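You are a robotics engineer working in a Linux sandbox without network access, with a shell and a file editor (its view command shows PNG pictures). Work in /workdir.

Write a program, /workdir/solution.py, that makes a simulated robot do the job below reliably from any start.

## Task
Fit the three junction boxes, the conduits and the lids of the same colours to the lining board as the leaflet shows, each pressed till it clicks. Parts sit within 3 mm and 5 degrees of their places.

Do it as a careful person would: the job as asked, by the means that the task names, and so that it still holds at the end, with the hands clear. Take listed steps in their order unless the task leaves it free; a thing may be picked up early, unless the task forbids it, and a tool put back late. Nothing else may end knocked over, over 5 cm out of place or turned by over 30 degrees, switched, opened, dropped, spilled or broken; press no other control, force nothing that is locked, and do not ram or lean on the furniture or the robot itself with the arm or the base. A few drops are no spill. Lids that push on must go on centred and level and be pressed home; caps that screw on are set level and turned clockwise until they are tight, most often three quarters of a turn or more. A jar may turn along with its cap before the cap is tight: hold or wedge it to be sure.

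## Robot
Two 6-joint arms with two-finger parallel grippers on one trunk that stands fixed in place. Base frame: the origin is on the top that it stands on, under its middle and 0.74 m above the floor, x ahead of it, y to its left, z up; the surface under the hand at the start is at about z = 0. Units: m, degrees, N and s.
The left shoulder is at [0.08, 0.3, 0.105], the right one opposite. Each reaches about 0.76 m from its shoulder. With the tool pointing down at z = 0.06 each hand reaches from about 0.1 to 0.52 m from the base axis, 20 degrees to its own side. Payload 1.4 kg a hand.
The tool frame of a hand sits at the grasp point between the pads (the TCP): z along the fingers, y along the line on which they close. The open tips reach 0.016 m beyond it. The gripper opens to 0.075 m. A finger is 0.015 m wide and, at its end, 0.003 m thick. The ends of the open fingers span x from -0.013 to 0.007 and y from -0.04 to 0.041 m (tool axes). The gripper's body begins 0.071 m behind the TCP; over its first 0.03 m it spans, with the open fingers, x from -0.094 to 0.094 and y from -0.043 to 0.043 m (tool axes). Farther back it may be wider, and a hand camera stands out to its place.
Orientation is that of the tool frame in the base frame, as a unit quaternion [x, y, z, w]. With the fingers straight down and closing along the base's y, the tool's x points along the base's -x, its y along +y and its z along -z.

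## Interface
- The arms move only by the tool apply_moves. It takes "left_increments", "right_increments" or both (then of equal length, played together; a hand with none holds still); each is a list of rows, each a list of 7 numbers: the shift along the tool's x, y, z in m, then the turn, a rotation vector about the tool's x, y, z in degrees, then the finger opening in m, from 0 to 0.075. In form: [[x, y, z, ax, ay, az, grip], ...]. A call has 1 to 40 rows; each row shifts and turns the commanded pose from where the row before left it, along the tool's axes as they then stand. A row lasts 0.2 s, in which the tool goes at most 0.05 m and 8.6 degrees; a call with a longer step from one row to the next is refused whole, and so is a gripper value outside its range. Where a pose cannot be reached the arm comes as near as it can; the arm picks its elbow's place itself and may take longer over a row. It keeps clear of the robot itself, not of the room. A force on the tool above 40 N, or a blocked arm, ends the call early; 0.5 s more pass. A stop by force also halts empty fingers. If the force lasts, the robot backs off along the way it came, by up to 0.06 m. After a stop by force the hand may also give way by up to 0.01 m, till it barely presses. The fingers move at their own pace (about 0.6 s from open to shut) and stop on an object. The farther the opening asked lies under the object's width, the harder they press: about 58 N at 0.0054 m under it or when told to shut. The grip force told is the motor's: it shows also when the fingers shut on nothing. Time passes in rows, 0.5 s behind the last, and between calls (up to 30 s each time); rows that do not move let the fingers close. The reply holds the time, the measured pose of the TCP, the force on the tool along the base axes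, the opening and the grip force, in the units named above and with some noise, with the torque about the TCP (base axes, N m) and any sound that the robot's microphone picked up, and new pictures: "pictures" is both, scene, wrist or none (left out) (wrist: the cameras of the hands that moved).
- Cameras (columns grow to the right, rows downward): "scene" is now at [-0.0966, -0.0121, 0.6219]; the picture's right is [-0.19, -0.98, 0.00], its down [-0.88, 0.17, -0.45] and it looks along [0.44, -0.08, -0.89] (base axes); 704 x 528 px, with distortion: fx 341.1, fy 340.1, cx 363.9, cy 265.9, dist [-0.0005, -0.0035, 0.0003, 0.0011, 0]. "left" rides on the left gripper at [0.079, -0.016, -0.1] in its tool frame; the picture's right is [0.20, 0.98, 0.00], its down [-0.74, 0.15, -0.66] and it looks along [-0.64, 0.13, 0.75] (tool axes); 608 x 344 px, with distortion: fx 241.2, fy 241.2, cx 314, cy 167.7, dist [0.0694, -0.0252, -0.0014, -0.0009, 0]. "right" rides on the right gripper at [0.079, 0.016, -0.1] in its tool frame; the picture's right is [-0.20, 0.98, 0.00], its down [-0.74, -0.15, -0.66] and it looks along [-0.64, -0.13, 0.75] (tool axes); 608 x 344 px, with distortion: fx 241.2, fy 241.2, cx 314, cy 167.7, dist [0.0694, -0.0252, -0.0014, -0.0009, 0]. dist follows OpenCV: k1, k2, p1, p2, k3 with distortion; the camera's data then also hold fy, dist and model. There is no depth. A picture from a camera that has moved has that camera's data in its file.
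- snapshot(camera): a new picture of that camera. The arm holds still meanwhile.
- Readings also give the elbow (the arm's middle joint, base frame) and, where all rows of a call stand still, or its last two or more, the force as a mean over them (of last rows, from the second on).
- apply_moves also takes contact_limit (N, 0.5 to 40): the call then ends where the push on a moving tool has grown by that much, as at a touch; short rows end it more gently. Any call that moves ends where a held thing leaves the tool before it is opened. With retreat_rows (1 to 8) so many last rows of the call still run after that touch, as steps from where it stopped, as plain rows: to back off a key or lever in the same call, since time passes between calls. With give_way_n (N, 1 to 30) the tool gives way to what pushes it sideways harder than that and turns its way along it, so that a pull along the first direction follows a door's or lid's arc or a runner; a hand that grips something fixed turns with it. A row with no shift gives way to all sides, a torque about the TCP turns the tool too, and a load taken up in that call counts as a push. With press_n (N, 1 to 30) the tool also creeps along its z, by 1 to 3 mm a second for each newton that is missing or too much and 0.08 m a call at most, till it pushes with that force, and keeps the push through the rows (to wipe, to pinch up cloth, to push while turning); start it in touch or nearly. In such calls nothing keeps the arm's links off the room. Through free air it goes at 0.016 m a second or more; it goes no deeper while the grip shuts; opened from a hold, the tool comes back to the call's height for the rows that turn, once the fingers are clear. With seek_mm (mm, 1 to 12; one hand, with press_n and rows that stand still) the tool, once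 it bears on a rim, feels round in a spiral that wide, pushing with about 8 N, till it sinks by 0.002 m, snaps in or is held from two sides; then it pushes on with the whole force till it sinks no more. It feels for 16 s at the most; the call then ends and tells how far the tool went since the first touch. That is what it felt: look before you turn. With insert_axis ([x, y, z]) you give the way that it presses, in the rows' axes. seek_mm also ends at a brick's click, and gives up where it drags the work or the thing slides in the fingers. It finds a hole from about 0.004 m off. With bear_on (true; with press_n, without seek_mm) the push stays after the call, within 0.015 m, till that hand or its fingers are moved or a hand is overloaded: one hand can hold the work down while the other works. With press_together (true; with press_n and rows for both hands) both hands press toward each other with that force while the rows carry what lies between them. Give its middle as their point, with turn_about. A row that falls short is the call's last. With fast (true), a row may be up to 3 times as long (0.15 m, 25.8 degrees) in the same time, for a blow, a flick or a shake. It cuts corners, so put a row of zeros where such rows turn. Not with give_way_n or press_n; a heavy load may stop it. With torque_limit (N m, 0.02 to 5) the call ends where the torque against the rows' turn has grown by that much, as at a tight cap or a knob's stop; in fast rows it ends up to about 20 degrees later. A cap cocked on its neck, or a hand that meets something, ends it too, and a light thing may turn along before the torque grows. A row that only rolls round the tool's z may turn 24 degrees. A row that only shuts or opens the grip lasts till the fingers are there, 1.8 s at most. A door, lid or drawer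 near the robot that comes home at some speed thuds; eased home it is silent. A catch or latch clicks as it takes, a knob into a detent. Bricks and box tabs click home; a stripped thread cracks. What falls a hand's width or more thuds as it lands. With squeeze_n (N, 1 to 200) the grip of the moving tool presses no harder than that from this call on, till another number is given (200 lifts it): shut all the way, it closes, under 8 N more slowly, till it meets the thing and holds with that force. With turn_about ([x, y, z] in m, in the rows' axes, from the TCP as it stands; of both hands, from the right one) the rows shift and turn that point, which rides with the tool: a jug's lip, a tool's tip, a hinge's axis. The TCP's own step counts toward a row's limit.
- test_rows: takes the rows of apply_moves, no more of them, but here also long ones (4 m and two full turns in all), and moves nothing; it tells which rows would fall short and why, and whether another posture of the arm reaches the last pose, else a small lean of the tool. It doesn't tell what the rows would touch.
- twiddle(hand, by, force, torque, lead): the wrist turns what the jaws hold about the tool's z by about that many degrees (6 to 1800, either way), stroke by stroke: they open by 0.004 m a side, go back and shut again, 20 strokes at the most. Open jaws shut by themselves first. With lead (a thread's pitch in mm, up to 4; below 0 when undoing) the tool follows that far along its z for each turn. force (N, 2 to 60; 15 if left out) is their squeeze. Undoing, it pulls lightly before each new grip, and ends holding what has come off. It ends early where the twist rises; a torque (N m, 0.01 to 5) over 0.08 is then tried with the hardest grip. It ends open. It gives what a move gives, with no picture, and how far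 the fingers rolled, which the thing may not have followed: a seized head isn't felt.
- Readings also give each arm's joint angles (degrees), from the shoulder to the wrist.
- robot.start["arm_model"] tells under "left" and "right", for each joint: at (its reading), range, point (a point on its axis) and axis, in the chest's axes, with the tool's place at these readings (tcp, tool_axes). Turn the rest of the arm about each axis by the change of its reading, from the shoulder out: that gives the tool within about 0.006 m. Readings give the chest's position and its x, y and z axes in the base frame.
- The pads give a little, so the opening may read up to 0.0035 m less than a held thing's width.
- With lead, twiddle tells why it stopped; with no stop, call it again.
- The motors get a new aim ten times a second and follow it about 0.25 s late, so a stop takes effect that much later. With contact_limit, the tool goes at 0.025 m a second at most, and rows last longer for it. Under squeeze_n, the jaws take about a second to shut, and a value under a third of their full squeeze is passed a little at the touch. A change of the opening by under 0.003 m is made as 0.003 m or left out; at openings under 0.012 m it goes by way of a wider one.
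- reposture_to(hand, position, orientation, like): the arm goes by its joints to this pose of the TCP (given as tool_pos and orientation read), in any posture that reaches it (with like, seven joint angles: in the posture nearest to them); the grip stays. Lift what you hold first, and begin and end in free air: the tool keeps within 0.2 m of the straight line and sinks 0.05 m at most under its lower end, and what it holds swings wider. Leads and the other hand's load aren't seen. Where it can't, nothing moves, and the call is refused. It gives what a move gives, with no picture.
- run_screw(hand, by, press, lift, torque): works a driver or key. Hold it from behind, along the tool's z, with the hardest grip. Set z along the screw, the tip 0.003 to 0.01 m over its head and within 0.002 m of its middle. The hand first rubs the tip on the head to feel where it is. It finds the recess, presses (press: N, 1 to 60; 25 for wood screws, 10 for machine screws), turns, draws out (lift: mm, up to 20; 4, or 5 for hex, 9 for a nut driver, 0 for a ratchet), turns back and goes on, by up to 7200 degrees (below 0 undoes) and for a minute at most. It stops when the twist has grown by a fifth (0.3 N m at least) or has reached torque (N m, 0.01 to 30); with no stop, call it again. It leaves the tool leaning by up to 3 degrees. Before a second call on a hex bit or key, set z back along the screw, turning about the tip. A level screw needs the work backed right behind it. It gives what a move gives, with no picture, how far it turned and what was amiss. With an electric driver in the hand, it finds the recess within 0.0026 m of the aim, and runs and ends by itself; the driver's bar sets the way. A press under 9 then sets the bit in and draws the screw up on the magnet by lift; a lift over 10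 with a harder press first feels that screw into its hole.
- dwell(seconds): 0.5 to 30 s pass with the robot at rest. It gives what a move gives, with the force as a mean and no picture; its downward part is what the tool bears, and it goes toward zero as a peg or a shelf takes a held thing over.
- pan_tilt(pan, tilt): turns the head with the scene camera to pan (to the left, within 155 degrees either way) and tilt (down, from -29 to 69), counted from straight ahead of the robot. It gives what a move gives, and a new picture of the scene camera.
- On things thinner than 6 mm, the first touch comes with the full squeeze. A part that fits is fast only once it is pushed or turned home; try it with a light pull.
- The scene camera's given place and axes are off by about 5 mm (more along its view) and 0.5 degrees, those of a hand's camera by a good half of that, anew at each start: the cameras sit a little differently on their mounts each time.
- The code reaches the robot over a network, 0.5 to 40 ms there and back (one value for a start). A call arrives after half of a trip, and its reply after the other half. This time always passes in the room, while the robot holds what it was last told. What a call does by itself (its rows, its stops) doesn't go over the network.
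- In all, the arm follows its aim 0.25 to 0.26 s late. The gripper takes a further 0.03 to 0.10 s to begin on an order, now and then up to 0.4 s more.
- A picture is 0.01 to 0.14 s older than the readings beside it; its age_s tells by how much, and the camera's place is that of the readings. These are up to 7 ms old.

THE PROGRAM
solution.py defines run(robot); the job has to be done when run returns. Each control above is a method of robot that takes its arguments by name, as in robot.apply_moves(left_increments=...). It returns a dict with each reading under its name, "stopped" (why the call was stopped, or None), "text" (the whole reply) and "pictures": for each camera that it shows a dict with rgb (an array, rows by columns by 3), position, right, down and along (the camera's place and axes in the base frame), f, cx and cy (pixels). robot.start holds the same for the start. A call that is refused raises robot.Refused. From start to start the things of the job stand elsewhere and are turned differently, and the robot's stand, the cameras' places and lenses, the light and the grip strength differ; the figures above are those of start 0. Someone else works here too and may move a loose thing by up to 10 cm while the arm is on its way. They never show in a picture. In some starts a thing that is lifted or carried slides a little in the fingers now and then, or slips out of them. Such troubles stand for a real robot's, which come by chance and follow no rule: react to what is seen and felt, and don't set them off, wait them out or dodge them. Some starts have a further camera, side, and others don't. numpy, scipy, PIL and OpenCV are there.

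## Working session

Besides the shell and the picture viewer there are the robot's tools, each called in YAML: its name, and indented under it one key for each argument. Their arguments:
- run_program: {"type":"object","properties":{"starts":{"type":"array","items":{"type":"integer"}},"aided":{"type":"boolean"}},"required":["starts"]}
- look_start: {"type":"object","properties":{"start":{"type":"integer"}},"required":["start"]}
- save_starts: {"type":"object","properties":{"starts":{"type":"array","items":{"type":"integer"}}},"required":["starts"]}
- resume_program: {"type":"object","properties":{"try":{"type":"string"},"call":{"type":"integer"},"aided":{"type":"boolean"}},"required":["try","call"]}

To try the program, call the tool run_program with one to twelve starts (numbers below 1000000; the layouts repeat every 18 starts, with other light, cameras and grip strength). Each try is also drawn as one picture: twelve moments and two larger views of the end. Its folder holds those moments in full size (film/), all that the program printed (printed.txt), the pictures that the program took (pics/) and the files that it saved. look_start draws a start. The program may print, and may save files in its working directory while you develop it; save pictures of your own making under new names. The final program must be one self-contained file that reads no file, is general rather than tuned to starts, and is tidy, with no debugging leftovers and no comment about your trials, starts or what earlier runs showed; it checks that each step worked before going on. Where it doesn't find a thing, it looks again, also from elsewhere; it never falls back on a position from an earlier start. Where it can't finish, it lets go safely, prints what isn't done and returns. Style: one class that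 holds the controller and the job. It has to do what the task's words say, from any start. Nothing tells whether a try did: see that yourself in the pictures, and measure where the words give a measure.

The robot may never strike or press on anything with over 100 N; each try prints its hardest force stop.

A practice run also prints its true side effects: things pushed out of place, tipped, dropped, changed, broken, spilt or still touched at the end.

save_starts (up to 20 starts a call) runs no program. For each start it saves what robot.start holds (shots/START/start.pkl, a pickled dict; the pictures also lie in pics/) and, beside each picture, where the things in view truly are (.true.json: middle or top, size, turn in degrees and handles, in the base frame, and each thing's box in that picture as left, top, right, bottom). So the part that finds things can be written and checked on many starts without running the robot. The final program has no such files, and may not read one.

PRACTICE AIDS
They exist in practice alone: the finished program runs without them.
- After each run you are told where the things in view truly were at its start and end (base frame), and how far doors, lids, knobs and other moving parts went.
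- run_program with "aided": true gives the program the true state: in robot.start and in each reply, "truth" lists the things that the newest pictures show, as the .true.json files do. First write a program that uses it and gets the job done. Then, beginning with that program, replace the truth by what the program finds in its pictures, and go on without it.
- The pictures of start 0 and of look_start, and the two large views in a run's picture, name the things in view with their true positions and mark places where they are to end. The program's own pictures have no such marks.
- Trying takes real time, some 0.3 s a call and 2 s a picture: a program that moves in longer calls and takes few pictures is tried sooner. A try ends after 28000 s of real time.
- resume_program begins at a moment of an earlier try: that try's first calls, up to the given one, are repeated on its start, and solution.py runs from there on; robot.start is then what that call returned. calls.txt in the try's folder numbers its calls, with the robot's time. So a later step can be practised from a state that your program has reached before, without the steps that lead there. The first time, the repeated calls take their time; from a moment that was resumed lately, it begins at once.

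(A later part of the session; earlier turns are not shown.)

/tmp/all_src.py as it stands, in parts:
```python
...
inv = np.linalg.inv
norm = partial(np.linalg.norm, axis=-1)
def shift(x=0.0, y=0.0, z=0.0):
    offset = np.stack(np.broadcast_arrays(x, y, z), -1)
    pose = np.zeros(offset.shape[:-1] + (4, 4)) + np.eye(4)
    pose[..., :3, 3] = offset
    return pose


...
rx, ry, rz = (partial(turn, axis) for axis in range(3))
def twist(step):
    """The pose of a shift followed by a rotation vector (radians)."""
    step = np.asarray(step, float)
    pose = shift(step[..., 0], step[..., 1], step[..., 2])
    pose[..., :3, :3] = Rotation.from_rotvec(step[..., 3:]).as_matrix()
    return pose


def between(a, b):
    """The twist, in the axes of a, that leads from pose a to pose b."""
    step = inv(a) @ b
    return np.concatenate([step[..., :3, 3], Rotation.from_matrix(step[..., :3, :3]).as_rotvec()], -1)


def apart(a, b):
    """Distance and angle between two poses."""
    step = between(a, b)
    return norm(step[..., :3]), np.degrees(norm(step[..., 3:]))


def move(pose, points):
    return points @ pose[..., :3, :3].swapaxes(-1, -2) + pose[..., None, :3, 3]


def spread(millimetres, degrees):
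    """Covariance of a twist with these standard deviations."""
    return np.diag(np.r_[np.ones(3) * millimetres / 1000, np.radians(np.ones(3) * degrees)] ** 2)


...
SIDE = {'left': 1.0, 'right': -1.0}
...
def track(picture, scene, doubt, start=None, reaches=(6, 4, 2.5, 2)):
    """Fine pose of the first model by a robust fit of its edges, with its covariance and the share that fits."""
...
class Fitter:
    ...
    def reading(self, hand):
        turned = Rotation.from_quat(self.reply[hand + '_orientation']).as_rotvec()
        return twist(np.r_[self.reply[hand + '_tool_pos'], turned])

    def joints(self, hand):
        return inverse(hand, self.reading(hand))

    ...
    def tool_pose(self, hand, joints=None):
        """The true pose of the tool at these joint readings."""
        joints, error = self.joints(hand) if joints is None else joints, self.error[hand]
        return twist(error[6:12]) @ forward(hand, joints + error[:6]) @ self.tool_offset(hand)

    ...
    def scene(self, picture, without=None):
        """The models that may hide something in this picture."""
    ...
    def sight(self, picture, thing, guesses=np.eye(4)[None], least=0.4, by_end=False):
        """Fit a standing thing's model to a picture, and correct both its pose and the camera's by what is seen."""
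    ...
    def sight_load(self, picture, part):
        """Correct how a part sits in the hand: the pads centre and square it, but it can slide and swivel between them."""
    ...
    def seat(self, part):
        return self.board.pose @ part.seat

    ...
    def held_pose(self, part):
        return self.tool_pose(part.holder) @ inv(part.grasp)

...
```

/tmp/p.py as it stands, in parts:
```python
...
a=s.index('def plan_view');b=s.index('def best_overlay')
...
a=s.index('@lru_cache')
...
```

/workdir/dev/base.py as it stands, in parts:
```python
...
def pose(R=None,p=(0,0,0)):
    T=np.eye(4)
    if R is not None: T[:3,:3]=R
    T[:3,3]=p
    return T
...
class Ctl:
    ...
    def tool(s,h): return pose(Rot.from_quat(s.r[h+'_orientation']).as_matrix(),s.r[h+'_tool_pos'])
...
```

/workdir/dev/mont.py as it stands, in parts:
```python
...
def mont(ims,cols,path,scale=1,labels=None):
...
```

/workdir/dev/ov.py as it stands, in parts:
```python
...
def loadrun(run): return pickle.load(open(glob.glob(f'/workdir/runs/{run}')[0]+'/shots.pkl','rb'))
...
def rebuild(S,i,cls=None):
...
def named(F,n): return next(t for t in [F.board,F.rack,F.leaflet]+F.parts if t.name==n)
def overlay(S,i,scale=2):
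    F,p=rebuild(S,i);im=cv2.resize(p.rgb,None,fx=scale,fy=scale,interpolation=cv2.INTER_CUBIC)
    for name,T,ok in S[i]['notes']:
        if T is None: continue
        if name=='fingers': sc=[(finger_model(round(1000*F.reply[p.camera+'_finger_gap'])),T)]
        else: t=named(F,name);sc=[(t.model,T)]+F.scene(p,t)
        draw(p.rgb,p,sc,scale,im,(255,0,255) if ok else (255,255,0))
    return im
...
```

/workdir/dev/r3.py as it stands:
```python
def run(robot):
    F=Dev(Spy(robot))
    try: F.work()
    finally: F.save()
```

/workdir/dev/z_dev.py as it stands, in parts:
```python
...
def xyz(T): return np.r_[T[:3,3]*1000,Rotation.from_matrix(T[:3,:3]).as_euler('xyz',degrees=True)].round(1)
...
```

```bash
cd /workdir/dev && cat > t61.py <<'E'
# line-up error against truth, for the last line-up picture of each insertion
from ov import *
import multiprocessing as mp
def true_board(F):
    x,y=F.board.pose[:2,3];h=np.degrees(np.arctan2(F.board.pose[1,0],F.board.pose[0,0]))
    return shift(round((x-0.025)/0.05)*0.05+0.025,round(y/0.05)*0.05,0.04)@rz(round(h/90)*90)
def cases(run):
    S=loadrun(run);out=[]
    for i,s in enumerate(S):
        if not s['truth']: continue
        held=[n for n,t in s['state']['things'].items() if t.get('holder')]
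        if not held or 'board' not in [n[0] for n in s['notes']]: continue
        nxt=S[i+1] if i+1<len(S) else None
        if nxt and any(t.get('holder') for t in nxt['state']['things'].values()) and nxt['call']-s['call']<5: continue
        out.append((i,held[0]))
    return S,out
def err(F,t,s):
    H=F.held_pose(t);mid=t.model.corners.min(0)/2+t.model.corners.max(0)/2
    c=move(true_board(F)@inv(F.board.pose)@H,mid)[0]
    key={'lid':'box lid','box':'junction box','conduit':t.name}[t.kind]
    tr=min([x for x in s['truth'] if x['name']==key],key=lambda x:norm(np.array(x['centre'])-c))
    e=(np.array(tr['centre'])-c)*1000
    return (true_board(F)@t.seat)[:3,:3].T@e
def one(run):
    S,cs=cases(run);res=[]
    for i,name in cs:
        F,p=rebuild(S,i);t=named(F,name)
        try:
            F.sight_load(p,t);F.sight(p,F.board);e0=err(F,t,S[i])
            n=0
            for b in F.parts[:3]:
                if b.fitted and apart(b.pose,F.seat(t))[0]<0.2: n+=F.sight(p,b)
            e1=err(F,t,S[i])
        except ValueError: continue
        res.append((run,i,name,e0,e1,n))
    return res
if __name__=='__main__':
    runs=[os.path.basename(d) for d in sorted(glob.glob('/workdir/runs/029_*')+glob.glob('/workdir/runs/030_*'))]
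    R=sum(mp.Pool(2).map(one,runs,1),[]);pickle.dump(R,open('/tmp/t61.pkl','wb'))
    np.set_printoptions(precision=1)
    for kind in('box','conduit','lid'):
        r=[x for x in R if kind in x[2]]
        for k in(3,4):
            E=np.array([x[k] for x in r]);print(kind,len(r),'rms',np.sqrt((E**2).mean(0)),'max',abs(E).max(0),'mean',E.mean(0))
    for x in R:
        if max(norm(x[3][:2]),norm(x[4][:2]))>2.2: print(*x)
E
time OMP_NUM_THREADS=1 python3 t61.py | sed 's/  */ /g'; grep -h "load" /workdir/runs/02[5-9]*/log.txt /workdir/runs/030*/log.txt | sed 's/[][]/ /g' | awk '{n=NF; x=$(n-5);z=$(n-3);r=$(n-1); if (x*x+z*z>25 || r*r>16) print}' | sed 's/  */ /g' | wc -l
```

```text
box 50 rms [0.8 0.7 1.1] max [2.9 2.2 2.9] mean [-0. 0.1 0.9]
box 50 rms [0.8 0.7 1.1] max [2.9 2.2 2.9] mean [-0. 0.1 0.9]
conduit 57 rms [2.5 0.7 1.3] max [5.4 1.7 3. ] mean [-1.7 -0.1 -0.9]
conduit 57 rms [2.5 0.8 1.2] max [5.5 1.7 2.9] mean [-1.7 -0.1 -0.8]
lid 50 rms [0.9 1.2 0.7] max [2.9 3.2 1.8] mean [-0.3 -0.3 0.1]
lid 50 rms [0.9 1.2 0.8] max [3. 3. 1.8] mean [-0.2 -0.3 0.2]
029_start32 57 medium conduit [-1.9 -1.2 -0.4] [-2.1 -1.4 -0.3] 2
029_start32 62 long conduit [-3. -0.6 -1.6] [-3. -0.6 -1.6] 1
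029_start34 37 medium conduit [-3.2 -1. 0.5] [-3.3 -1. 0.6] 2
029_start34 40 medium conduit [-3.9 -1.2 -0.4] [-4. -1.2 -0.4] 2
029_start34 45 long conduit [-3.4 -1.5 -2. ] [-3.4 -1.5 -2. ] 0
029_start39 50 medium conduit [-3.3 0.7 -0.8] [-3.4 0.7 -0.8] 2
029_start39 55 long conduit [-2.7 1.3 -0.9] [-2.7 1.2 -1. ] 1
029_start39 61 orange lid [ 1.8 -1.2 0.6] [ 1.9 -1.1 0.6] 1
029_start40 47 long conduit [-3.7 0.1 -1.8] [-3.7 0.1 -1.8] 0
029_start40 49 long conduit [-4. -0.8 -2.3] [-4. -0.8 -2.3] 0
029_start41 18 blue box [2.9 2.1 0.5] [2.9 2.1 0.5] 0
029_start41 39 medium conduit [-3.5 0.9 -0.2] [-3.5 0.9 -0.4] 2
030_start43 38 medium conduit [-3.2 0. -0.2] [-3.5 -0. -0.2] 2
030_start43 40 medium conduit [-2.5 0.3 0.9] [-2.5 0.3 0.8] 2
030_start43 42 medium conduit [-3.2 -0. -0.1] [-3.3 -0.1 -0.1] 1
030_start44 41 medium conduit [-2.6 0.7 -1. ] [-2.9 0.6 -0.7] 2
030_start44 52 orange lid [-0.8 -3.1 -1.8] [-0.7 -3. -1.7] 1
030_start44 57 blue lid [-0.4 -2.9 0.3] [-0.1 -2.8 0.7] 2
030_start44 62 green lid [-1.6 -1.5 -0.2] [-1.6 -1.5 -0.2] 1
030_start45 41 medium conduit [-2.8 -1.4 -0.2] [-2.8 -1.4 -0.1] 2
030_start45 46 long conduit [-2.6 -1.5 -1. ] [-2.6 -1.5 -1. ] 1
030_start46 56 blue lid [-2.9 -1.4 -0.3] [-3. -1.3 -0.3] 1
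030_start47 12 orange box [ 1.6 -2.2 1.1] [ 1.6 -2.2 1.1] 0
030_start47 48 medium conduit [-2.6 0.6 -3. ] [-2.9 0.7 -2.4] 2
030_start47 53 long conduit [-2.9 1.1 -2.8] [-2.9 1. -2.8] 1
030_start48 62 blue lid [-0.4 -3.2 1.2] [-0.3 -3. 1.5] 2
030_start49 38 medium conduit [-5.3 -0.4 -0.1] [-5.5 -0.5 0. ] 2
030_start49 41 medium conduit [-5.4 0.2 0.3] [-5.5 0.3 0.2] 2
030_start49 47 long conduit [-3.3 -0.7 -1.6] [-3.4 -0.6 -1.6] 1
030_start50 42 medium conduit [-4.1 0.4 0. ] [-4. 0.6 -0.4] 2
030_start50 44 medium conduit [-3.8 1.2 1.1] [-3.8 1.3 0.8] 2
030_start50 46 medium conduit [-3.6 0.6 1.3] [-3.6 0.6 1.2] 2
030_start50 55 medium conduit [ 1.4 -1.7 -0.7] [ 1.4 -1.7 -0.6] 1
030_start50 61 long conduit [-2.2 0.1 -2.2] [-2.3 0.1 -2.2] 1
030_start50 67 orange lid [-0.2 -2.3 -1.2] [-0.1 -2.2 -1.2] 1
030_start51 29 short conduit [ 2.4 -0.4 -0.5] [ 2.5 -0.4 -0.3] 2
030_start51 42 long conduit [-2.1 1.5 -1.6] [-2.1 1.3 -1.1] 1
030_start52 37 medium conduit [-2.9 -0.5 -1.4] [-3. -0.6 -1.3] 1
030_start52 43 long conduit [-3.5 0.7 -0.9] [-3.5 0.7 -0.9] 0
22
real	2m32.245s
user	4m52.973s
sys	0m4.802s
```

```bash
cd /workdir/dev && cat > t62.py <<'E'
# along-axis error of held conduits, with the view that measured the end
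from t61 import *
def one(run):
    S,cs=cases(run);res=[];done=set()
    for i,name in cs:
        if 'conduit' not in name: continue
        j=i
        while S[j]['state']['things'][name]['holder']: j-=1
        if j in done: continue
        done.add(j)
        F,p=rebuild(S,i);t=named(F,name);F.sight_load(p,t);F.sight(p,F.board)
        e=(F.board.pose@t.seat)[:3,:3]@err(F,t,S[i]);H=F.held_pose(t);tool=F.tool_pose(t.holder)
        sgn=np.sign(H[:3,0]@tool[:3,0]);along=e@H[:3,0]*sgn;gx=t.grasp[0,3]*sgn*1000
        lean=np.degrees(np.arcsin(tool[2,0]));hand=t.holder;q=F.joints(hand)
        out=[]
        for k in (j-1,j):
            F,p=rebuild(S,k);t=named(F,name);F.sight(p,t,t.guesses,by_end=k<j)
            tr=[x for x in S[k]['truth'] if x['name']==name][0]
            c=move(true_board(F)@inv(F.board.pose)@t.pose,np.zeros(3))[0];d=(np.array(tr['centre'])-c)*1000
            eye=inv(t.pose)@p.pose;ex=eye[0,3]*sgn
            out.append('| err %.1f z %.1f eye-end %.0f %.0f %.0f'%(d@t.pose[:3,0]*sgn,d[2],1000*(abs(ex)-t.length/2)*np.sign(ex),np.sign(ex),1000*eye[2,3]))
        res.append('%s %d %s %s along %.1f grasp x %.0f tilt %.0f %s'%(run[4:],i,name[:3],hand[0],along,gx,lean,' '.join(out)))
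    return res
if __name__=='__main__':
    runs=[os.path.basename(d) for d in sorted(glob.glob('/workdir/runs/029_*')+glob.glob('/workdir/runs/030_*'))]
    print('\n'.join(sorted(sum(mp.Pool(2).map(one,runs,1),[]),key=lambda s:s.split()[2])))
E
time OMP_NUM_THREADS=1 python3 t62.py | sed 's/  */ /g'
```

```text
start32 62 lon l along -2.9 grasp x 2 tilt -8 | err -1.2 z -0.2 eye-end 26 1 176 | err -1.2 z -0.3 eye-end -47 1 138
start34 45 lon l along -3.4 grasp x 2 tilt 0 | err 7.2 z 0.0 eye-end -4 1 189 | err 7.2 z -0.0 eye-end -58 1 154
start35 54 lon l along -2.1 grasp x 4 tilt -15 | err -2.3 z -0.2 eye-end -13 1 178 | err -2.3 z -0.3 eye-end -37 1 130
start39 55 lon l along -2.7 grasp x 3 tilt -8 | err 7.1 z -0.1 eye-end 1 -1 185 | err 7.1 z -0.2 eye-end 49 -1 133
start40 47 lon l along -3.7 grasp x 8 tilt -20 | err 1.1 z -0.0 eye-end 43 1 172 | err 1.1 z -0.2 eye-end -26 1 108
start41 45 lon l along -1.2 grasp x 5 tilt -21 | err -2.1 z -0.3 eye-end 52 1 157 | err -2.0 z -0.3 eye-end -27 1 113
start43 55 lon l along -1.9 grasp x 0 tilt 1 | err -3.0 z -1.4 eye-end 14 1 170 | err -3.0 z -1.5 eye-end -61 1 149
start44 46 lon l along -1.7 grasp x 3 tilt -6 | err -7.8 z 0.2 eye-end 4 1 177 | err -7.8 z -0.3 eye-end -48 1 138
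start45 46 lon l along -2.6 grasp x 2 tilt -8 | err -3.6 z -0.2 eye-end 6 1 171 | err -3.6 z -0.3 eye-end -48 1 138
start46 44 lon l along 0.1 grasp x 4 tilt -7 | err 0.6 z -0.0 eye-end -14 -1 177 | err 0.6 z -0.0 eye-end 49 -1 142
start47 53 lon l along -2.9 grasp x 4 tilt -15 | err -7.7 z -1.9 eye-end -1 1 173 | err -7.7 z -1.5 eye-end -42 1 124
start48 50 lon l along -0.6 grasp x 3 tilt -7 | err -3.6 z -0.1 eye-end 2 1 176 | err -3.6 z -0.2 eye-end -49 1 139
start49 47 lon l along -3.3 grasp x 5 tilt -7 | err -3.6 z -0.1 eye-end -13 -1 172 | err -3.6 z -0.1 eye-end 49 -1 138
start50 61 lon l along -2.2 grasp x 2 tilt -7 | err -5.0 z -0.3 eye-end 1 1 170 | err -5.0 z -0.4 eye-end -51 1 135
start51 42 lon l along -2.1 grasp x 6 tilt -21 | err -0.1 z 0.0 eye-end -24 -1 178 | err -0.1 z -0.0 eye-end 25 -1 114
start52 43 lon l along -3.5 grasp x 0 tilt 2 | err 5.2 z -0.1 eye-end 4 1 189 | err 5.2 z -0.0 eye-end -63 1 155
start32 57 med l along -1.9 grasp x 2 tilt -7 | err -1.2 z -1.7 eye-end 9 1 174 | err -1.2 z -1.9 eye-end -19 1 135
start34 37 med l along -3.2 grasp x -19 tilt -8 | err -8.2 z 1.9 eye-end -40 1 190 | err -8.2 z 1.9 eye-end -32 1 142
start35 48 med l along -1.4 grasp x -18 tilt -16 | err -1.9 z -0.1 eye-end -7 1 184 | err -1.9 z -0.6 eye-end -26 1 126
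start39 50 med l along -3.3 grasp x 2 tilt -7 | err -5.9 z -1.3 eye-end 10 1 178 | err -5.9 z -1.2 eye-end -21 1 139
start40 39 med r along -0.2 grasp x 3 tilt -9 | err 1.9 z -0.5 eye-end 14 1 180 | err 2.0 z -1.8 eye-end -18 1 140
start41 39 med l along -3.5 grasp x 2 tilt 2 | err -3.0 z -2.5 eye-end -16 1 175 | err -3.0 z -2.5 eye-end -36 1 146
start43 38 med l along -3.2 grasp x 3 tilt -8 | err -3.2 z -0.0 eye-end 42 1 223 | err -3.2 z -0.2 eye-end -15 1 146
start43 50 med l along -0.2 grasp x -9 tilt 0 | err -0.6 z 0.0 eye-end -3 1 190 | err -0.6 z -0.2 eye-end -40 1 153
start44 41 med l along -2.6 grasp x -1 tilt -8 | err -7.8 z -1.5 eye-end 24 1 177 | err -7.8 z -1.5 eye-end -14 1 140
start45 41 med l along -2.8 grasp x 28 tilt -24 | err 2.8 z 0.0 eye-end -32 -1 203 | err 2.8 z -0.2 eye-end -25 -1 110
start46 39 med l along -1.5 grasp x 4 tilt -8 | err -0.4 z -1.1 eye-end -8 1 182 | err -0.4 z -1.0 eye-end -18 1 132
start47 48 med l along -2.6 grasp x 5 tilt -15 | err 7.6 z -0.1 eye-end 8 -1 179 | err 7.6 z -0.1 eye-end 6 -1 124
start48 45 med l along -2.0 grasp x 4 tilt -17 | err -3.6 z -0.1 eye-end 20 1 176 | err -3.6 z -0.1 eye-end -5 1 119
start49 38 med l along -5.3 grasp x 3 tilt -16 | err 0.9 z -2.0 eye-end 30 1 176 | err 1.0 z -2.3 eye-end -10 1 124
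start50 42 med l along -4.1 grasp x 3 tilt -6 | err -6.3 z -1.6 eye-end 17 1 174 | err -6.2 z -1.8 eye-end -21 1 137
start50 55 med r along -1.4 grasp x 5 tilt -16 | err -3.3 z -0.1 eye-end -6 1 181 | err -3.3 z -0.3 eye-end -8 1 124
start51 34 med r along 1.5 grasp x 4 tilt -15 | err -0.4 z -1.1 eye-end 53 1 166 | err -0.4 z -1.3 eye-end 2 1 128
start52 37 med l along -2.9 grasp x -21 tilt 4 | err -5.3 z 1.9 eye-end -36 1 210 | err -5.3 z 1.7 eye-end -37 1 140
start32 51 sho r along -0.1 grasp x 4 tilt -7 | err 4.3 z 0.9 eye-end -2 -1 174 | err 4.2 z 1.0 eye-end -42 -1 137
start34 32 sho l along 0.0 grasp x 0 tilt -8 | err 6.3 z -0.1 eye-end -7 -1 181 | err 6.3 z -0.1 eye-end -50 -1 143
start35 43 sho l along -0.4 grasp x -3 tilt -27 | err 0.5 z -0.0 eye-end -34 -1 175 | err 0.5 z -0.1 eye-end -66 -1 95
start39 45 sho r along -1.0 grasp x 6 tilt -16 | err 0.0 z 0.0 eye-end 64 1 163 | err 0.0 z -0.1 eye-end 55 1 121
start40 34 sho r along 0.9 grasp x 4 tilt -15 | err 2.2 z -0.2 eye-end 20 1 179 | err 2.2 z -0.4 eye-end 55 1 115
start41 34 sho l along -0.6 grasp x 4 tilt -7 | err -1.0 z -0.0 eye-end 35 1 164 | err -1.0 z -0.0 eye-end 40 1 137
start43 33 sho l along -0.4 grasp x 6 tilt -29 | err 0.4 z -0.2 eye-end 101 1 126 | err 0.4 z -0.4 eye-end 68 1 111
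start44 36 sho l along 0.1 grasp x 2 tilt -8 | err 3.6 z -1.7 eye-end -39 -1 168 | err 3.6 z -2.1 eye-end -44 -1 139
start45 36 sho l along -1.5 grasp x 3 tilt -8 | err 2.7 z 0.0 eye-end -23 -1 179 | err 2.7 z 0.0 eye-end -38 -1 143
start46 34 sho l along -1.2 grasp x 10 tilt -8 | err 0.4 z -0.1 eye-end 0 -1 184 | err 0.4 z -0.2 eye-end -49 -1 139
start47 42 sho l along -0.1 grasp x 6 tilt -13 | err -5.1 z -0.1 eye-end -1 1 182 | err -5.1 z -0.1 eye-end 56 1 126
start48 40 sho l along -0.5 grasp x 1 tilt -8 | err -1.4 z -0.2 eye-end 36 1 168 | err -1.4 z -0.6 eye-end 43 1 134
start49 33 sho l along 0.5 grasp x 4 tilt -16 | err 5.6 z -0.1 eye-end 79 1 155 | err 5.6 z -0.4 eye-end 52 1 124
start50 36 sho l along -0.7 grasp x -1 tilt -3 | err -1.9 z 6.0 eye-end 38 1 168 | err -1.9 z 5.8 eye-end 46 1 137
start51 29 sho r along -2.4 grasp x 5 tilt -7 | err -0.3 z -0.1 eye-end 66 1 157 | err -0.3 z -0.2 eye-end 51 1 140
start52 32 sho l along 0.1 grasp x 1 tilt -8 | err 4.8 z 0.0 eye-end -40 -1 169 | err 4.8 z -0.0 eye-end -43 -1 134
real	0m40.397s
user	1m16.467s
sys	0m1.598s
```

```bash
cd /workdir/dev && cat > t63.py <<'E'
# along-axis error of held conduits before any in-hand correction, against the change of posture since the end was measured
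from t61 import *
def one(run):
    S,cs=cases(run);res=[];done=set()
    for i,name in cs:
        if 'conduit' not in name: continue
        j=i
        while S[j]['state']['things'][name]['holder']: j-=1
        if j in done: continue
        done.add(j)
        F,p=rebuild(S,j+1);t=named(F,name);g0=t.grasp.copy()
        F,p=rebuild(S,i);t=named(F,name);F.sight_load(p,t);F.sight(p,F.board)
        e=(F.board.pose@t.seat)[:3,:3]@err(F,t,S[i]);H=F.held_pose(t);tool=F.tool_pose(t.holder);hand=t.holder
        sgn=np.sign(H[:3,0]@tool[:3,0]);along=e@H[:3,0]*sgn+1000*(g0[0,3]-t.grasp[0,3])*sgn
        Q=[];cams=[]
        for k in (j-1,j):
            F,p=rebuild(S,k);t=named(F,name);c0=p.pose;Q.append(F.joints(hand));F.sight(p,t,t.guesses,by_end=k<j);cams.append(between(c0,p.pose))
        res.append((run[4:],name[:3],hand[0],along,Q[0],Q[1],cams))
    return res
if __name__=='__main__':
    runs=[os.path.basename(d) for d in sorted(glob.glob('/workdir/runs/02[679]_*')+glob.glob('/workdir/runs/030_*'))]
    R=sum(mp.Pool(2).map(one,runs,1),[]);pickle.dump(R,open('/tmp/t63.pkl','wb'))
    np.set_printoptions(precision=0)
    lean=lambda q:180-q[1]-q[2]-q[3]
    for r in sorted(R,key=lambda r:lean(r[4])-lean(r[5])): print(*r[:3],'%.1f'%r[3],'dlean %.0f'%(lean(r[4])-lean(r[5])),r[5],r[4]-r[5])
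E
time OMP_NUM_THREADS=1 python3 t63.py | sed 's/  */ /g; s/\. / /g; s/\.\]/]/g'
```

```text
start34 med l -3.2 dlean -29 [ 1 -7 125 51 -8 4] [ -2 17 -12 25 -2 -5]
start35 lon l -2.1 dlean -29 [ 14 0 118 47 -6 -13] [-1 11 -9 27 7 1]
start47 lon l -2.8 dlean -29 [ 1 2 114 49 -0 -2] [-1 7 -5 27 1 -0]
start29 lon l -2.1 dlean -28 [ 1 2 114 48 -0 -2] [-0 3 -1 26 1 -0]
start35 med l -1.4 dlean -28 [ 2 1 115 49 -3 -2] [ 1 10 -11 29 1 -0]
start51 lon l -2.1 dlean -28 [ -4 11 108 39 -9 -24] [ 1 6 -10 32 12 -3]
start45 med l -2.8 dlean -27 [ -0 15 103 37 -2 1] [ -0 14 -29 43 0 -1]
start35 sho l 0.0 dlean -27 [-43 -15 134 33 13 30] [ 13 20 -24 30 -26 -10]
start33 lon l -3.2 dlean -26 [ -4 12 107 40 -9 -24] [ 1 2 -5 29 12 -3]
start48 med l -2.1 dlean -26 [ 0 1 119 44 9 -6] [ 7 9 -10 28 -8 -3]
start52 med l -0.1 dlean -26 [ 2 -5 124 51 -9 3] [ -1 12 -14 28 -1 -4]
start40 lon l -3.7 dlean -25 [-12 -19 136 44 12 35] [ -5 2 -3 26 -16 4]
start49 med l -4.9 dlean -25 [ 16 8 107 54 -3 -16] [-1 5 -7 26 7 0]
start47 sho l 0.7 dlean -23 [-27 -15 131 52 9 39] [ 12 22 -19 20 -17 -6]
start30 lon l -1.6 dlean -22 [ 46 24 90 60 -3 -37] [ 2 1 1 20 17 1]
start50 med r -1.3 dlean -22 [ 8 4 115 51 12 41] [ 3 12 -14 24 -18 -2]
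start39 lon l -2.6 dlean -21 [ 32 20 97 58 -2 -40] [ 2 1 0 19 17 1]
start47 med l -2.4 dlean -19 [ 17 10 108 52 -10 -46] [ -4 11 -14 22 19 5]
start32 lon l -2.8 dlean -19 [45 31 77 63 1 -7] [-0 -6 11 15 2 -1]
start32 lon l -3.0 dlean -19 [44 31 78 63 1 -7] [-1 -5 9 15 2 -0]
start50 lon l -2.0 dlean -19 [44 31 79 62 1 -7] [ 0 -2 4 17 1 0]
start29 med l -1.9 dlean -18 [ 17 10 108 52 -11 -46] [ -3 9 -12 21 20 2]
start46 med l -1.3 dlean -18 [ 21 6 111 56 7 -21] [ -3 2 -2 19 6 -33]
start41 lon l -0.9 dlean -18 [ 56 43 58 53 -8 -21] [ 2 -6 7 17 7 -3]
start40 med r -0.2 dlean -18 [ 56 27 83 62 4 -21] [ 2 4 -6 20 8 1]
start32 sho l 4.3 dlean -17 [ 13 -8 126 55 -0 -18] [ -4 18 -18 18 5 -0]
start39 med l -3.2 dlean -17 [ 7 10 105 58 1 -11] [-1 2 -3 18 1 1]
start38 lon l -4.4 dlean -17 [ 28 17 98 58 -7 -44] [ 4 3 0 14 23 -2]
start38 med l -3.0 dlean -17 [ 9 9 106 57 -3 -5] [ 0 3 -4 18 2 -0]
start46 sho l -1.9 dlean -17 [ 18 -10 128 67 -12 -43] [-10 17 -14 14 12 15]
start44 lon l -1.5 dlean -16 [ 28 15 98 55 4 -33] [ 4 -0 1 16 9 -2]
start32 sho r -0.6 dlean -16 [ 37 -21 136 61 -2 -34] [-10 16 -12 12 9 11]
start28 med l -4.3 dlean -16 [ 27 10 106 62 -2 -25] [ 0 1 -2 17 8 0]
start26 lon l -0.0 dlean -16 [ 27 17 96 56 5 -32] [ 6 -4 5 15 9 -2]
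start32 med l -1.6 dlean -16 [ 23 16 97 61 -1 -25] [-0 3 -5 17 6 1]
start32 med l -1.7 dlean -16 [ 23 17 97 61 -1 -25] [ 0 3 -4 17 7 0]
start50 med l -3.6 dlean -16 [ 24 16 98 60 -1 -26] [ 0 0 -0 16 7 -0]
start44 med l -2.4 dlean -15 [ 25 16 98 61 -4 -28] [ 1 0 -0 15 8 -0]
start26 med l -1.4 dlean -15 [ 24 16 97 61 -3 -27] [-0 3 -4 17 7 1]
start26 lon l -0.6 dlean -15 [ 28 17 96 56 5 -32] [ 6 -5 7 13 9 -3]
start48 lon l -0.5 dlean -15 [ 47 24 89 60 -3 -38] [ 2 -2 3 13 11 -1]
start41 med l -3.1 dlean -15 [ 45 7 109 58 -3 -37] [ 0 4 -1 12 11 0]
start29 sho l -1.1 dlean -15 [-27 -14 130 51 9 39] [ 8 13 -13 15 -12 -3]
start28 lon l -4.0 dlean -14 [ 36 31 79 70 -6 -59] [ 4 1 3 10 26 -0]
start45 lon l -2.5 dlean -14 [ 44 15 101 57 -5 -37] [ 3 -2 4 12 12 -2]
start49 lon l -3.2 dlean -13 [ 37 14 103 61 -4 -40] [ 5 -3 5 11 12 -3]
start25 lon l -2.0 dlean -12 [ 39 35 70 68 7 -41] [ 6 -5 11 7 12 -4]
start34 med l -2.5 dlean -12 [ 1 7 114 64 -9 1] [-8 -2 3 10 6 7]
start32 sho r -0.9 dlean -11 [ 63 -8 129 59 -4 -60] [-12 8 -8 10 15 13]
start49 sho l 0.8 dlean -10 [ 7 31 80 57 -2 -8] [-0 -0 -2 13 1 6]
start43 med l -3.0 dlean -10 [ 21 31 77 62 -3 -14] [ 1 -8 -1 19 2 1]
start25 med l -1.7 dlean -9 [ 21 32 77 63 -3 -14] [ 1 -10 8 12 2 -0]
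start51 med r 1.8 dlean -9 [ 50 39 66 50 4 -57] [ 4 1 -4 13 11 -2]
start46 lon l 0.2 dlean -9 [ 36 31 78 71 -7 -59] [ 5 -1 3 7 17 -3]
start50 sho l 3.6 dlean -9 [ 13 -9 127 54 1 -17] [-1 5 -7 11 1 -1]
start34 sho l 2.0 dlean -8 [ -3 27 83 64 -6 -70] [ -7 10 -14 12 17 6]
start45 sho l -1.3 dlean -8 [-67 -12 128 59 4 69] [ 8 7 -5 6 -17 -9]
start30 med l -2.1 dlean -8 [ 1 24 92 71 11 -2] [ 5 -7 9 6 -8 -6]
start30 sho l 2.6 dlean -8 [ 15 11 105 57 -1 -16] [-0 4 -8 12 2 1]
start44 sho l 2.0 dlean -7 [ 14 12 102 59 -3 -18] [-1 4 -8 11 2 -1]
start34 sho l 0.6 dlean -7 [ -3 29 82 64 -5 -69] [ -7 8 -14 13 17 6]
start41 sho l -0.2 dlean -7 [-76 0 117 52 2 29] [ 2 4 -7 9 -5 -1]
start26 sho l 0.0 dlean -7 [ 15 12 102 59 -2 -18] [-1 3 -8 11 2 1]
start48 sho l 1.1 dlean -7 [ 14 12 103 58 -1 -17] [-0 4 -9 12 1 1]
start33 sho r -4.2 dlean -7 [59 39 67 69 6 33] [ 3 -0 -5 11 -5 33]
start39 sho r -0.9 dlean -7 [ 73 18 98 54 -7 -27] [-0 1 -8 13 4 2]
start28 sho l -0.3 dlean -6 [ 8 2 121 73 -2 -36] [-1 3 -3 6 3 6]
start43 lon l -1.6 dlean -5 [ 40 34 72 67 7 -41] [ 7 -9 13 1 5 -6]
start40 sho r 1.8 dlean -5 [22 36 73 64 11 78] [ 6 0 -4 8 -20 32]
start33 med r -0.5 dlean -5 [ 50 38 67 49 4 -57] [ 4 -2 1 6 4 -3]
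start38 sho l -2.0 dlean -5 [-1 29 83 66 5 84] [ 7 4 -8 8 -18 -8]
start43 med l -0.1 dlean -4 [-71 34 74 70 -4 71] [ -3 -0 2 3 -18 1]
start52 sho l 1.3 dlean -1 [ -3 30 81 65 -6 -69] [-1 2 -7 7 8 2]
start25 sho l 0.6 dlean -1 [ 48 49 48 63 -18 -43] [ 2 -6 8 -1 0 0]
start43 sho l 0.3 dlean -0 [ 48 49 49 62 -18 -43] [ 2 -9 13 -4 1 3]
start34 lon l -1.9 dlean -0 [ 33 32 77 68 -5 -88] [ 3 0 -0 0 20 -2]
start51 sho r -2.6 dlean 0 [58 38 66 69 7 33] [-1 -3 2 1 0 5]
start34 lon l -3.2 dlean 0 [41 30 80 66 1 84] [ -6 0 2 -3 -19 6]
start52 lon l -3.2 dlean 2 [41 30 79 67 1 84] [ -7 1 2 -4 -19 8]
real	0m58.909s
user	1m52.508s
sys	0m2.159s
```

```bash
cd /workdir/dev && cat > t64.py <<'E'
from ov import *
ims=[];lab=[]
for run,i in (('030_start44',52),('030_start44',57),('030_start46',56),('030_start48',62)):
    S=loadrun(run);im=overlay(S,i,2.2);ims.append(im[:560,270:1070]);lab.append(run[-2:]+':%d'%i)
mont(ims,2,'/workdir/view/a.png',1,lab)
E
OMP_NUM_THREADS=1 python3 t64.py; grep -n "pic52 \|pic57 \|fingers fit" ../runs/030_start44/log.txt | sed 's/  */ /g'; grep  "pic56 \|fingers fit" ../runs/030_start46/log.txt | sed 's/  */ /g'; grep  "pic62 \|fingers fit" ../runs/030_start48/log.txt | sed 's/  */ /g'
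```

```text
13: pic3 fingers fit 0.80 120 [-2.4 -4.2 -1. 0.2 -0. -0. ]
32: pic9 fingers fit 0.81 130 [ 0.8 0.2 1.9 -0.1 0. 0.1]
244: pic52 load True fit 0.71 17 in tool [-1.5 -0.2 -0.8 0.5 -0.4 0.6]
245: pic52 #259 sight board True fit 0.85 203 moved [-0. 0. -0. 0. -0. 0.] cam [-0.8 0.3 0.4 0.1 0. -0.1]
271: pic57 load True fit 0.77 17 in tool [ 1.4 -0.2 0.1 -0. -0.2 -0.1]
272: pic57 #284 sight board True fit 0.78 142 moved [ 0. -0. 0. -0. 0. 0.] cam [ 0.6 -0.1 0.3 0. 0.1 -0. ]
 pic3 fingers fit 0.78 122 [ 2.4 1.3 -2.3 0.1 0. -0.1]
 pic9 fingers fit 0.86 120 [-1.3 -0.3 -1.2 -0.1 -0. 0.1]
 pic56 load True fit 0.90 9 in tool [ 1.2 -0.3 0.9 0.1 -0. -0.3]
 pic56 #281 sight board True fit 0.89 261 moved [ 0. -0. -0. -0. -0. 0.] cam [-0.2 0.3 0.1 -0.1 0. -0.1]
 pic3 fingers fit 0.85 122 [ 0.3 -0. -1. -0.1 -0. 0.1]
 pic11 fingers fit 0.72 127 [-1.6 -0.1 2.5 0. -0. -0. ]
 pic62 load True fit 0.60 17 in tool [-0.1 0.1 -0.3 0.6 -0.1 2.2]
 pic62 #299 sight board True fit 0.69 239 moved [ 0. -0. -0. 0. -0. 0.] cam [ 0.5 0.2 0. 0. 0.1 -0. ]
```

View /workdir/view/a.png

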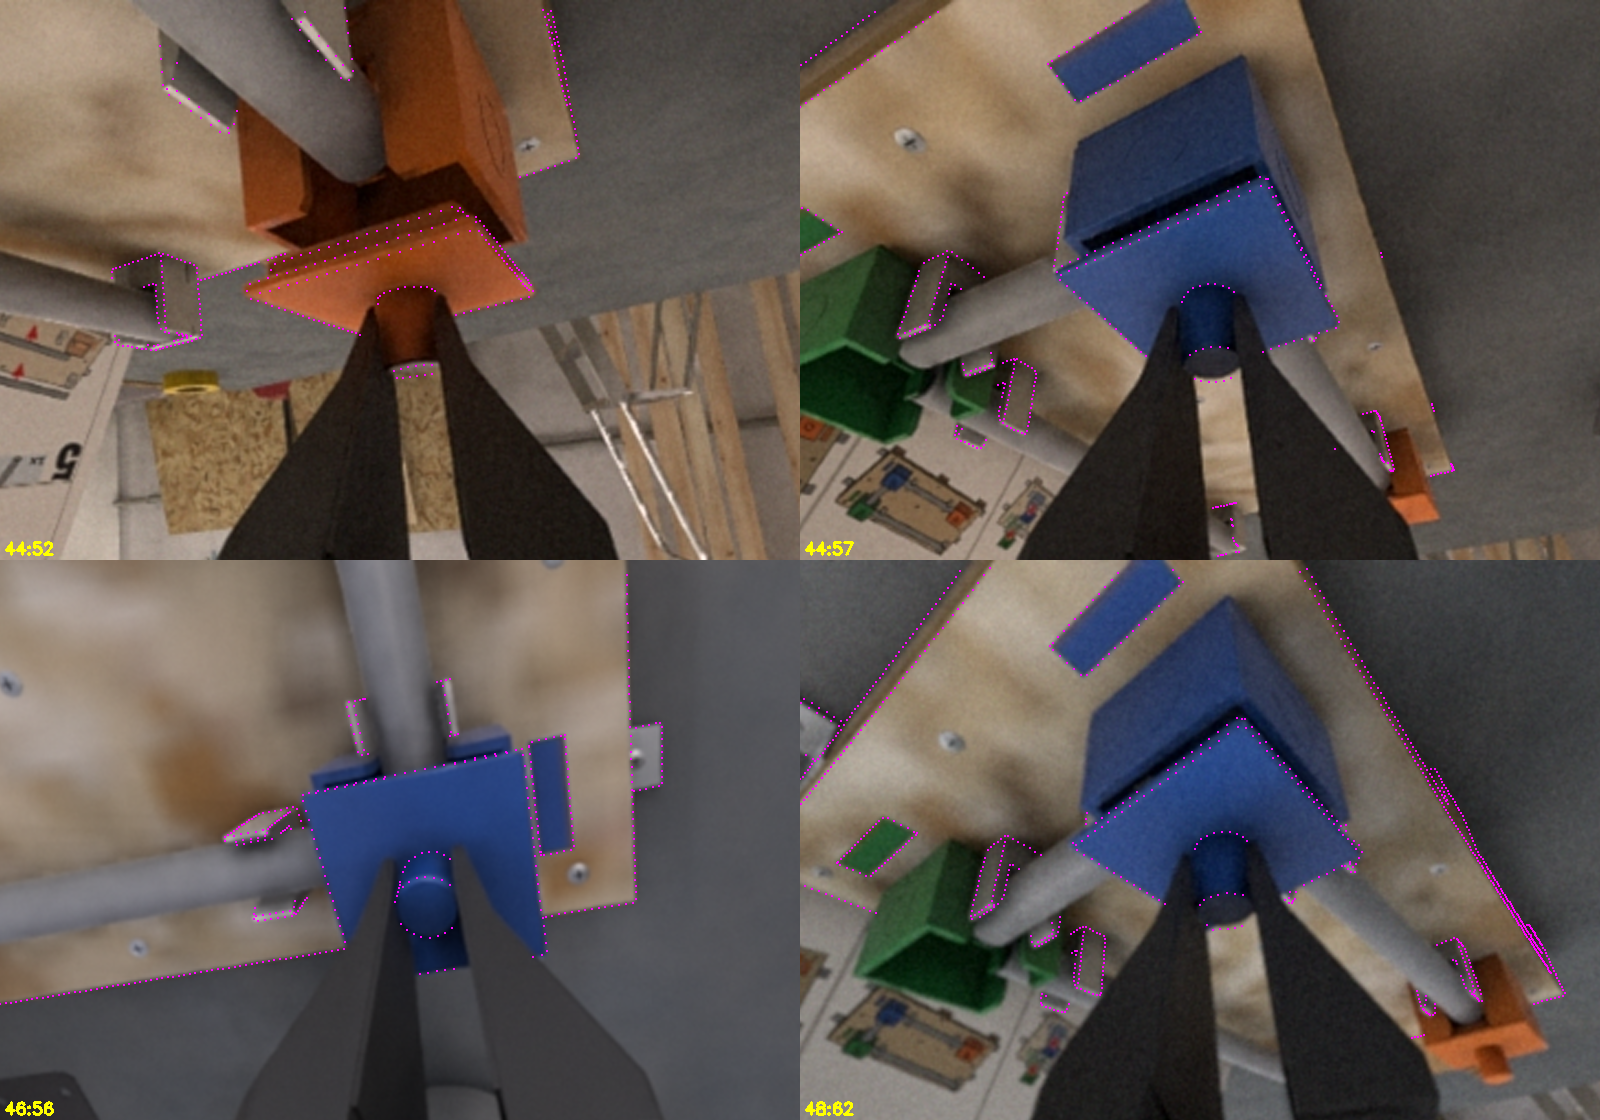

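```bash
cd /workdir/dev && cat > t65.py <<'E'
from t61 import *
np.set_printoptions(precision=1)
for run,ids,name in (('030_start44',(50,51,52),'orange lid'),('030_start44',(55,56,57),'blue lid'),('030_start46',(54,55,56,57),'blue lid'),('030_start48',(59,60,61,62),'blue lid'),('029_start41',(16,17,18),'blue box')):
    S=loadrun(run)
    for i in ids:
        F,p=rebuild(S,i);t=named(F,name);h=p.camera
        if not t.holder: continue
        d=xyz(inv(F.reading(h)@F.mount[h])@p.given);F.sight_load(p,t);c=p.pose;F.sight(p,F.board);e0=err(F,t,S[i]);c1=p.pose
        # free fit of the board alone
        r=track(p,[(F.board.model,inv(p.pose)@F.board.pose)]+F.scene(p,F.board),spread(10,3))
        cam=F.board.pose@inv(r.pose)
        print(run,i,'drift',d[:3],'age',S[i]['shot'].get('age_s'),'err',e0,'free cam',(1000*(cam-c1)[:3,3]),apart(cam,c1)[1].round(2),'sd',1000*np.sqrt(r.doubt.diagonal()[:3]),'f %.1f'%p.lens[0,0])
E
OMP_NUM_THREADS=1 python3 t65.py | sed 's/  */ /g'
```

```text
030_start44 50 drift [-0.4 -0.8 -1.2] age 0.113 err [-0.7 -3.3 -0.8] free cam [0.7 0.2 0.5] 0.21 sd [1. 1.2 1.7] f 241.2
030_start44 51 drift [-0.7 -0.6 -1.4] age 0.112 err [-0.9 -2.7 -0.8] free cam [0.2 0.8 0.1] 0.34 sd [0.5 0.6 0.9] f 241.2
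030_start44 52 drift [-0.8 -1. -0.8] age 0.124 err [-0.8 -3.1 -1.8] free cam [0.3 0.4 0.2] 0.15 sd [0.5 0.6 0.9] f 241.2
030_start44 56 drift [-0.5 -0.9 -1.3] age 0.13 err [-0.8 -2.3 -0.4] free cam [-0.4 0.5 0.8] 0.21 sd [0.6 0.4 1. ] f 241.2
030_start44 57 drift [-0.5 -0.8 -1.1] age 0.132 err [-0.4 -2.9 0.3] free cam [-0.2 0.4 -0.1] 0.15 sd [0.7 0.4 1.1] f 241.2
030_start46 54 drift [2.2 1.7 1.2] age 0.072 err [-2.2 -1.5 -0.3] free cam [ 1. 0.2 -0.3] 0.26 sd [0.3 0.3 1.4] f 241.2
030_start46 55 drift [2.1 1.8 1.2] age 0.067 err [-2.3 -1.5 0.1] free cam [ 0.5 -0.3 -0.1] 0.16 sd [0.3 0.3 1. ] f 241.2
030_start46 56 drift [2.4 1.7 1.5] age 0.089 err [-2.9 -1.4 -0.3] free cam [0.3 0.3 0.1] 0.11 sd [0.2 0.3 1. ] f 241.2
030_start46 57 drift [2. 1.4 1.2] age 0.097 err [-2. -2. -0.7] free cam [-0.8 -0.9 5.2] 0.12 sd [0.7 1.5 5.1] f 241.2
030_start48 59 drift [-0.7 -1.1 -1.2] age 0.043 err [-1.5 -3.2 0.9] free cam [0.6 0.6 1.3] 0.31 sd [0.3 0.3 1. ] f 241.2
030_start48 60 drift [-1. -1.2 -0.9] age 0.031 err [ 0.7 -1.5 0.7] free cam [1. 2. 1.4] 0.84 sd [0.3 0.3 1.7] f 241.2
030_start48 61 drift [-1. -1. -1.1] age 0.038 err [-0.3 -3.3 0.7] free cam [0.6 0.3 0.6] 0.25 sd [0.3 0.3 1.2] f 241.2
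030_start48 62 drift [-0.8 -0.9 -1. ] age 0.017 err [-0.4 -3.2 1.2] free cam [0.9 0.7 2.3] 0.59 sd [0.3 0.4 1.1] f 241.2
029_start41 17 drift [-2.7 -1.5 -1.2] age 0.031 err [2.9 1.4 0.6] free cam [ 0.9 -0.1 -0.6] 0.31 sd [0.2 0.2 0.7] f 241.2
029_start41 18 drift [-2.5 -1.7 -1.4] age 0.035 err [2.9 2.1 0.5] free cam [ 0.4 0.2 -0.4] 0.17 sd [0.2 0.2 0.7] f 241.2
```

```bash
cd /workdir/dev && cat > t66.py <<'E'
from ov import *
np.set_printoptions(precision=2)
def given(shot):
    axes,_,back=np.linalg.svd(np.array([shot['right'],shot['down'],shot['along']]).T);g=shift(*shot['position']);g[:3,:3]=axes@back;return g
for run in sorted(glob.glob('/workdir/runs/029_*')+glob.glob('/workdir/runs/030_*')):
    S=loadrun(os.path.basename(run))
    for h in SIDE:
        D=[]
        for s in S:
            if s['camera']!=h: continue
            r=s['state']['reply'];T=twist(np.r_[r[h+'_tool_pos'],Rotation.from_quat(r[h+'_orientation']).as_rotvec()])
            M=inv(T)@given(s['shot']);m0=s['state']['me']['mount'][h]
            D.append(np.r_[between(m0,M)*[1000,1000,1000,57.3,57.3,57.3],M[:3,3]*1000])
        if D: D=np.array(D);print(run[-2:],h[0],len(D),'mean',D.mean(0)[:6],'sd',D.std(0)[:6],'at',D.mean(0)[6:])
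print(S[5]['shot'].keys(),S[5]['state']['reply'].keys())
E
OMP_NUM_THREADS=1 python3 t66.py | sed 's/  */ /g'
```

```text
32 l 21 mean [ 0.25 -0.27 -0.09 0.04 0.07 0.02] sd [0.46 0.25 0.22 0.08 0.06 0.05] at [ 78.34 -16.26 -100.15]
32 r 47 mean [ 0.5 0.72 0.3 0. -0.05 -0.08] sd [0.66 0.29 0.31 0.05 0.06 0.05] at [ 79.36 16.67 -100.52]
34 l 27 mean [0.53 0.25 0.19 0.07 0.09 0.05] sd [0.43 0.33 0.23 0.05 0.05 0.04] at [ 78.24 -16.07 -100.12]
34 r 32 mean [ 0.67 0.84 0.52 0.01 -0.12 -0.05] sd [0.53 0.32 0.43 0.05 0.05 0.06] at [ 79.4 17.18 -100.73]
35 l 27 mean [-0.01 -0.05 -0.32 -0.07 0.05 0.02] sd [0.25 0.34 0.3 0.09 0.06 0.06] at [ 78.71 -15.95 -100.26]
35 r 43 mean [ 0.89 0.1 0.01 -0.04 -0.05 -0.02] sd [0.7 0.45 0.56 0.09 0.06 0.07] at [ 78.64 15.65 -100.45]
39 l 16 mean [-0.61 0.08 -0.34 -0.03 0.03 -0.04] sd [0.51 0.2 0.15 0.07 0.05 0.06] at [ 79.07 -16.68 -100.35]
39 r 51 mean [-0.66 -0.27 -0.11 -0.05 -0.03 0.02] sd [0.98 0.39 0.5 0.05 0.06 0.07] at [ 77.58 16.27 -100.19]
40 l 10 mean [-0.15 0.19 0.54 -0.03 0.14 0.03] sd [0.2 0.36 0.41 0.05 0.06 0.07] at [ 78.29 -16.78 -100.21]
40 r 56 mean [-0.39 0.2 0.27 0.08 0.09 -0.07] sd [0.79 0.63 0.71 0.07 0.05 0.06] at [ 78.34 17.02 -100.41]
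41 l 45 mean [-0.28 0.7 0.21 -0.03 0.01 0.03] sd [0.56 0.28 0.27 0.05 0.06 0.06] at [ 79.02 -16.48 -100.38]
41 r 19 mean [-1.38 -0.19 0.06 0.04 -0. -0.01] sd [1.01 0.76 0.75 0.05 0.05 0.04] at [ 77.81 16.13 -100.2 ]
42 l 7 mean [-0.4 0.02 -0.15 -0.02 0.02 0.04] sd [0.27 0.17 0.13 0.05 0.04 0.04] at [ 78.94 -16.26 -100.33]
42 r 11 mean [-0.4 -0.21 -0.2 0.13 -0.02 0.02] sd [0.58 0.48 0.42 0.05 0.04 0.06] at [ 78.33 15.71 -100.32]
43 l 46 mean [-0.33 0.18 0.23 -0.07 0.04 -0.03] sd [0.33 0.25 0.23 0.06 0.07 0.06] at [ 78.92 -16.46 -100.31]
43 r 28 mean [-0.45 0.1 0.49 0.06 0.02 0.05] sd [0.46 0.34 0.19 0.06 0.06 0.04] at [ 77.78 16.62 -100.05]
44 l 25 mean [-0.5 -0.28 -0.54 -0.12 0.04 0.01] sd [0.54 0.27 0.24 0.05 0.05 0.04] at [ 79.08 -16.05 -100.38]
44 r 36 mean [-0.04 -0.64 -0.42 0.06 0.02 -0.08] sd [0.76 0.5 0.75 0.05 0.04 0.04] at [ 78.2 15.22 -100.42]
45 l 28 mean [ 0.49 -0.26 -0.02 -0.04 0.04 -0.03] sd [0.42 0.3 0.3 0.05 0.07 0.05] at [ 78.17 -16.16 -100.17]
45 r 36 mean [ 0.92 0.31 -0.16 0. -0.01 -0.08] sd [0.84 0.6 0.59 0.05 0.06 0.05] at [ 79.51 16.35 -100.75]
46 l 28 mean [ 0.39 -0.5 -0.37 -0.04 0.01 -0.02] sd [0.39 0.34 0.26 0.05 0.04 0.05] at [ 78.4 -15.75 -100.32]
46 r 37 mean [ 0.83 0.63 0.47 0.01 -0.05 -0.02] sd [1.06 0.66 0.7 0.05 0.05 0.05] at [ 79.16 16.16 -100.73]
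47 l 21 mean [-0.48 0.02 -0.03 -0.07 -0.02 -0.02] sd [0.48 0.28 0.25 0.08 0.04 0.04] at [ 79.15 -16.32 -100.42]
47 r 44 mean [ 0. -0.69 -0.4 0.01 0.04 -0.01] sd [1.15 0.45 0.61 0.05 0.06 0.06] at [ 77.88 16.07 -100.24]
48 l 41 mean [-0.75 -0.24 -0.51 -0.06 0.01 0.05] sd [0.36 0.3 0.36 0.07 0.04 0.05] at [ 78.98 -15.99 -100.41]
48 r 27 mean [-0.28 -0.9 -0.69 -0.11 -0.09 0. ] sd [0.81 0.64 0.64 0.06 0.05 0.05] at [ 78.28 15.3 -100.34]
49 l 29 mean [-0.05 0.04 0.31 -0.11 0.01 -0.04] sd [0.24 0.32 0.31 0.05 0.05 0.05] at [ 78.36 -16.61 -100.23]
49 r 35 mean [-0.2 0.62 0.63 -0.02 -0.06 -0.05] sd [0.59 0.46 0.59 0.05 0.06 0.06] at [ 78.33 17.18 -100.34]
50 l 25 mean [-0.59 0.15 -0.03 0. 0.05 0.01] sd [0.46 0.18 0.2 0.05 0.06 0.05] at [ 79.13 -16.31 -100.38]
50 r 48 mean [-0.39 -0.66 -0.28 -0.03 -0.05 -0.06] sd [0.69 0.35 0.43 0.06 0.05 0.05] at [ 78.03 15.47 -100.23]
51 l 8 mean [-0.61 0.02 -0.29 0.09 0.06 -0.02] sd [0.43 0.27 0.2 0.04 0.08 0.03] at [ 79.22 -16.23 -100.59]
51 r 49 mean [ 0.54 -0.35 -0.32 -0.03 0.07 -0.04] sd [0.85 0.65 0.74 0.06 0.04 0.07] at [ 77.65 15.96 -100.31]
52 l 26 mean [-0.43 0.3 0.49 0.05 0.07 -0.01] sd [0.29 0.3 0.23 0.03 0.04 0.05] at [ 78.81 -16.66 -100.32]
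52 r 33 mean [-0.38 -0.23 0.44 -0.02 -0.09 0.01] sd [0.51 0.38 0.28 0.05 0.05 0.05] at [ 77.76 16.45 -99.98]
53 l 34 mean [-0.3 0.27 0.01 0.01 0.05 0.06] sd [0.44 0.25 0.28 0.06 0.05 0.04] at [ 79.11 -16.34 -100.41]
53 r 41 mean [-0.21 -0.2 -0. 0.02 -0.01 -0.03] sd [0.76 0.55 0.63 0.05 0.05 0.05] at [ 78.01 16.73 -100.25]
dict_keys(['position', 'right', 'down', 'along', 'f', 'cx', 'cy', 'fy', 'dist', 'model', 'age_s']) dict_keys(['stopped', 'text', 't', 'left_tool_pos', 'left_orientation', 'left_force', 'left_torque', 'left_finger_gap', 'left_grip_force', 'left_joint angles', 'left_elbow', 'right_tool_pos', 'right_orientation', 'right_force', 'right_torque', 'right_finger_gap', 'right_grip_force', 'right_joint angles', 'right_elbow', "right joints allow a turn about the tool's z of", 'chest position', 'chest axes', 'head pan, tilt'])
```

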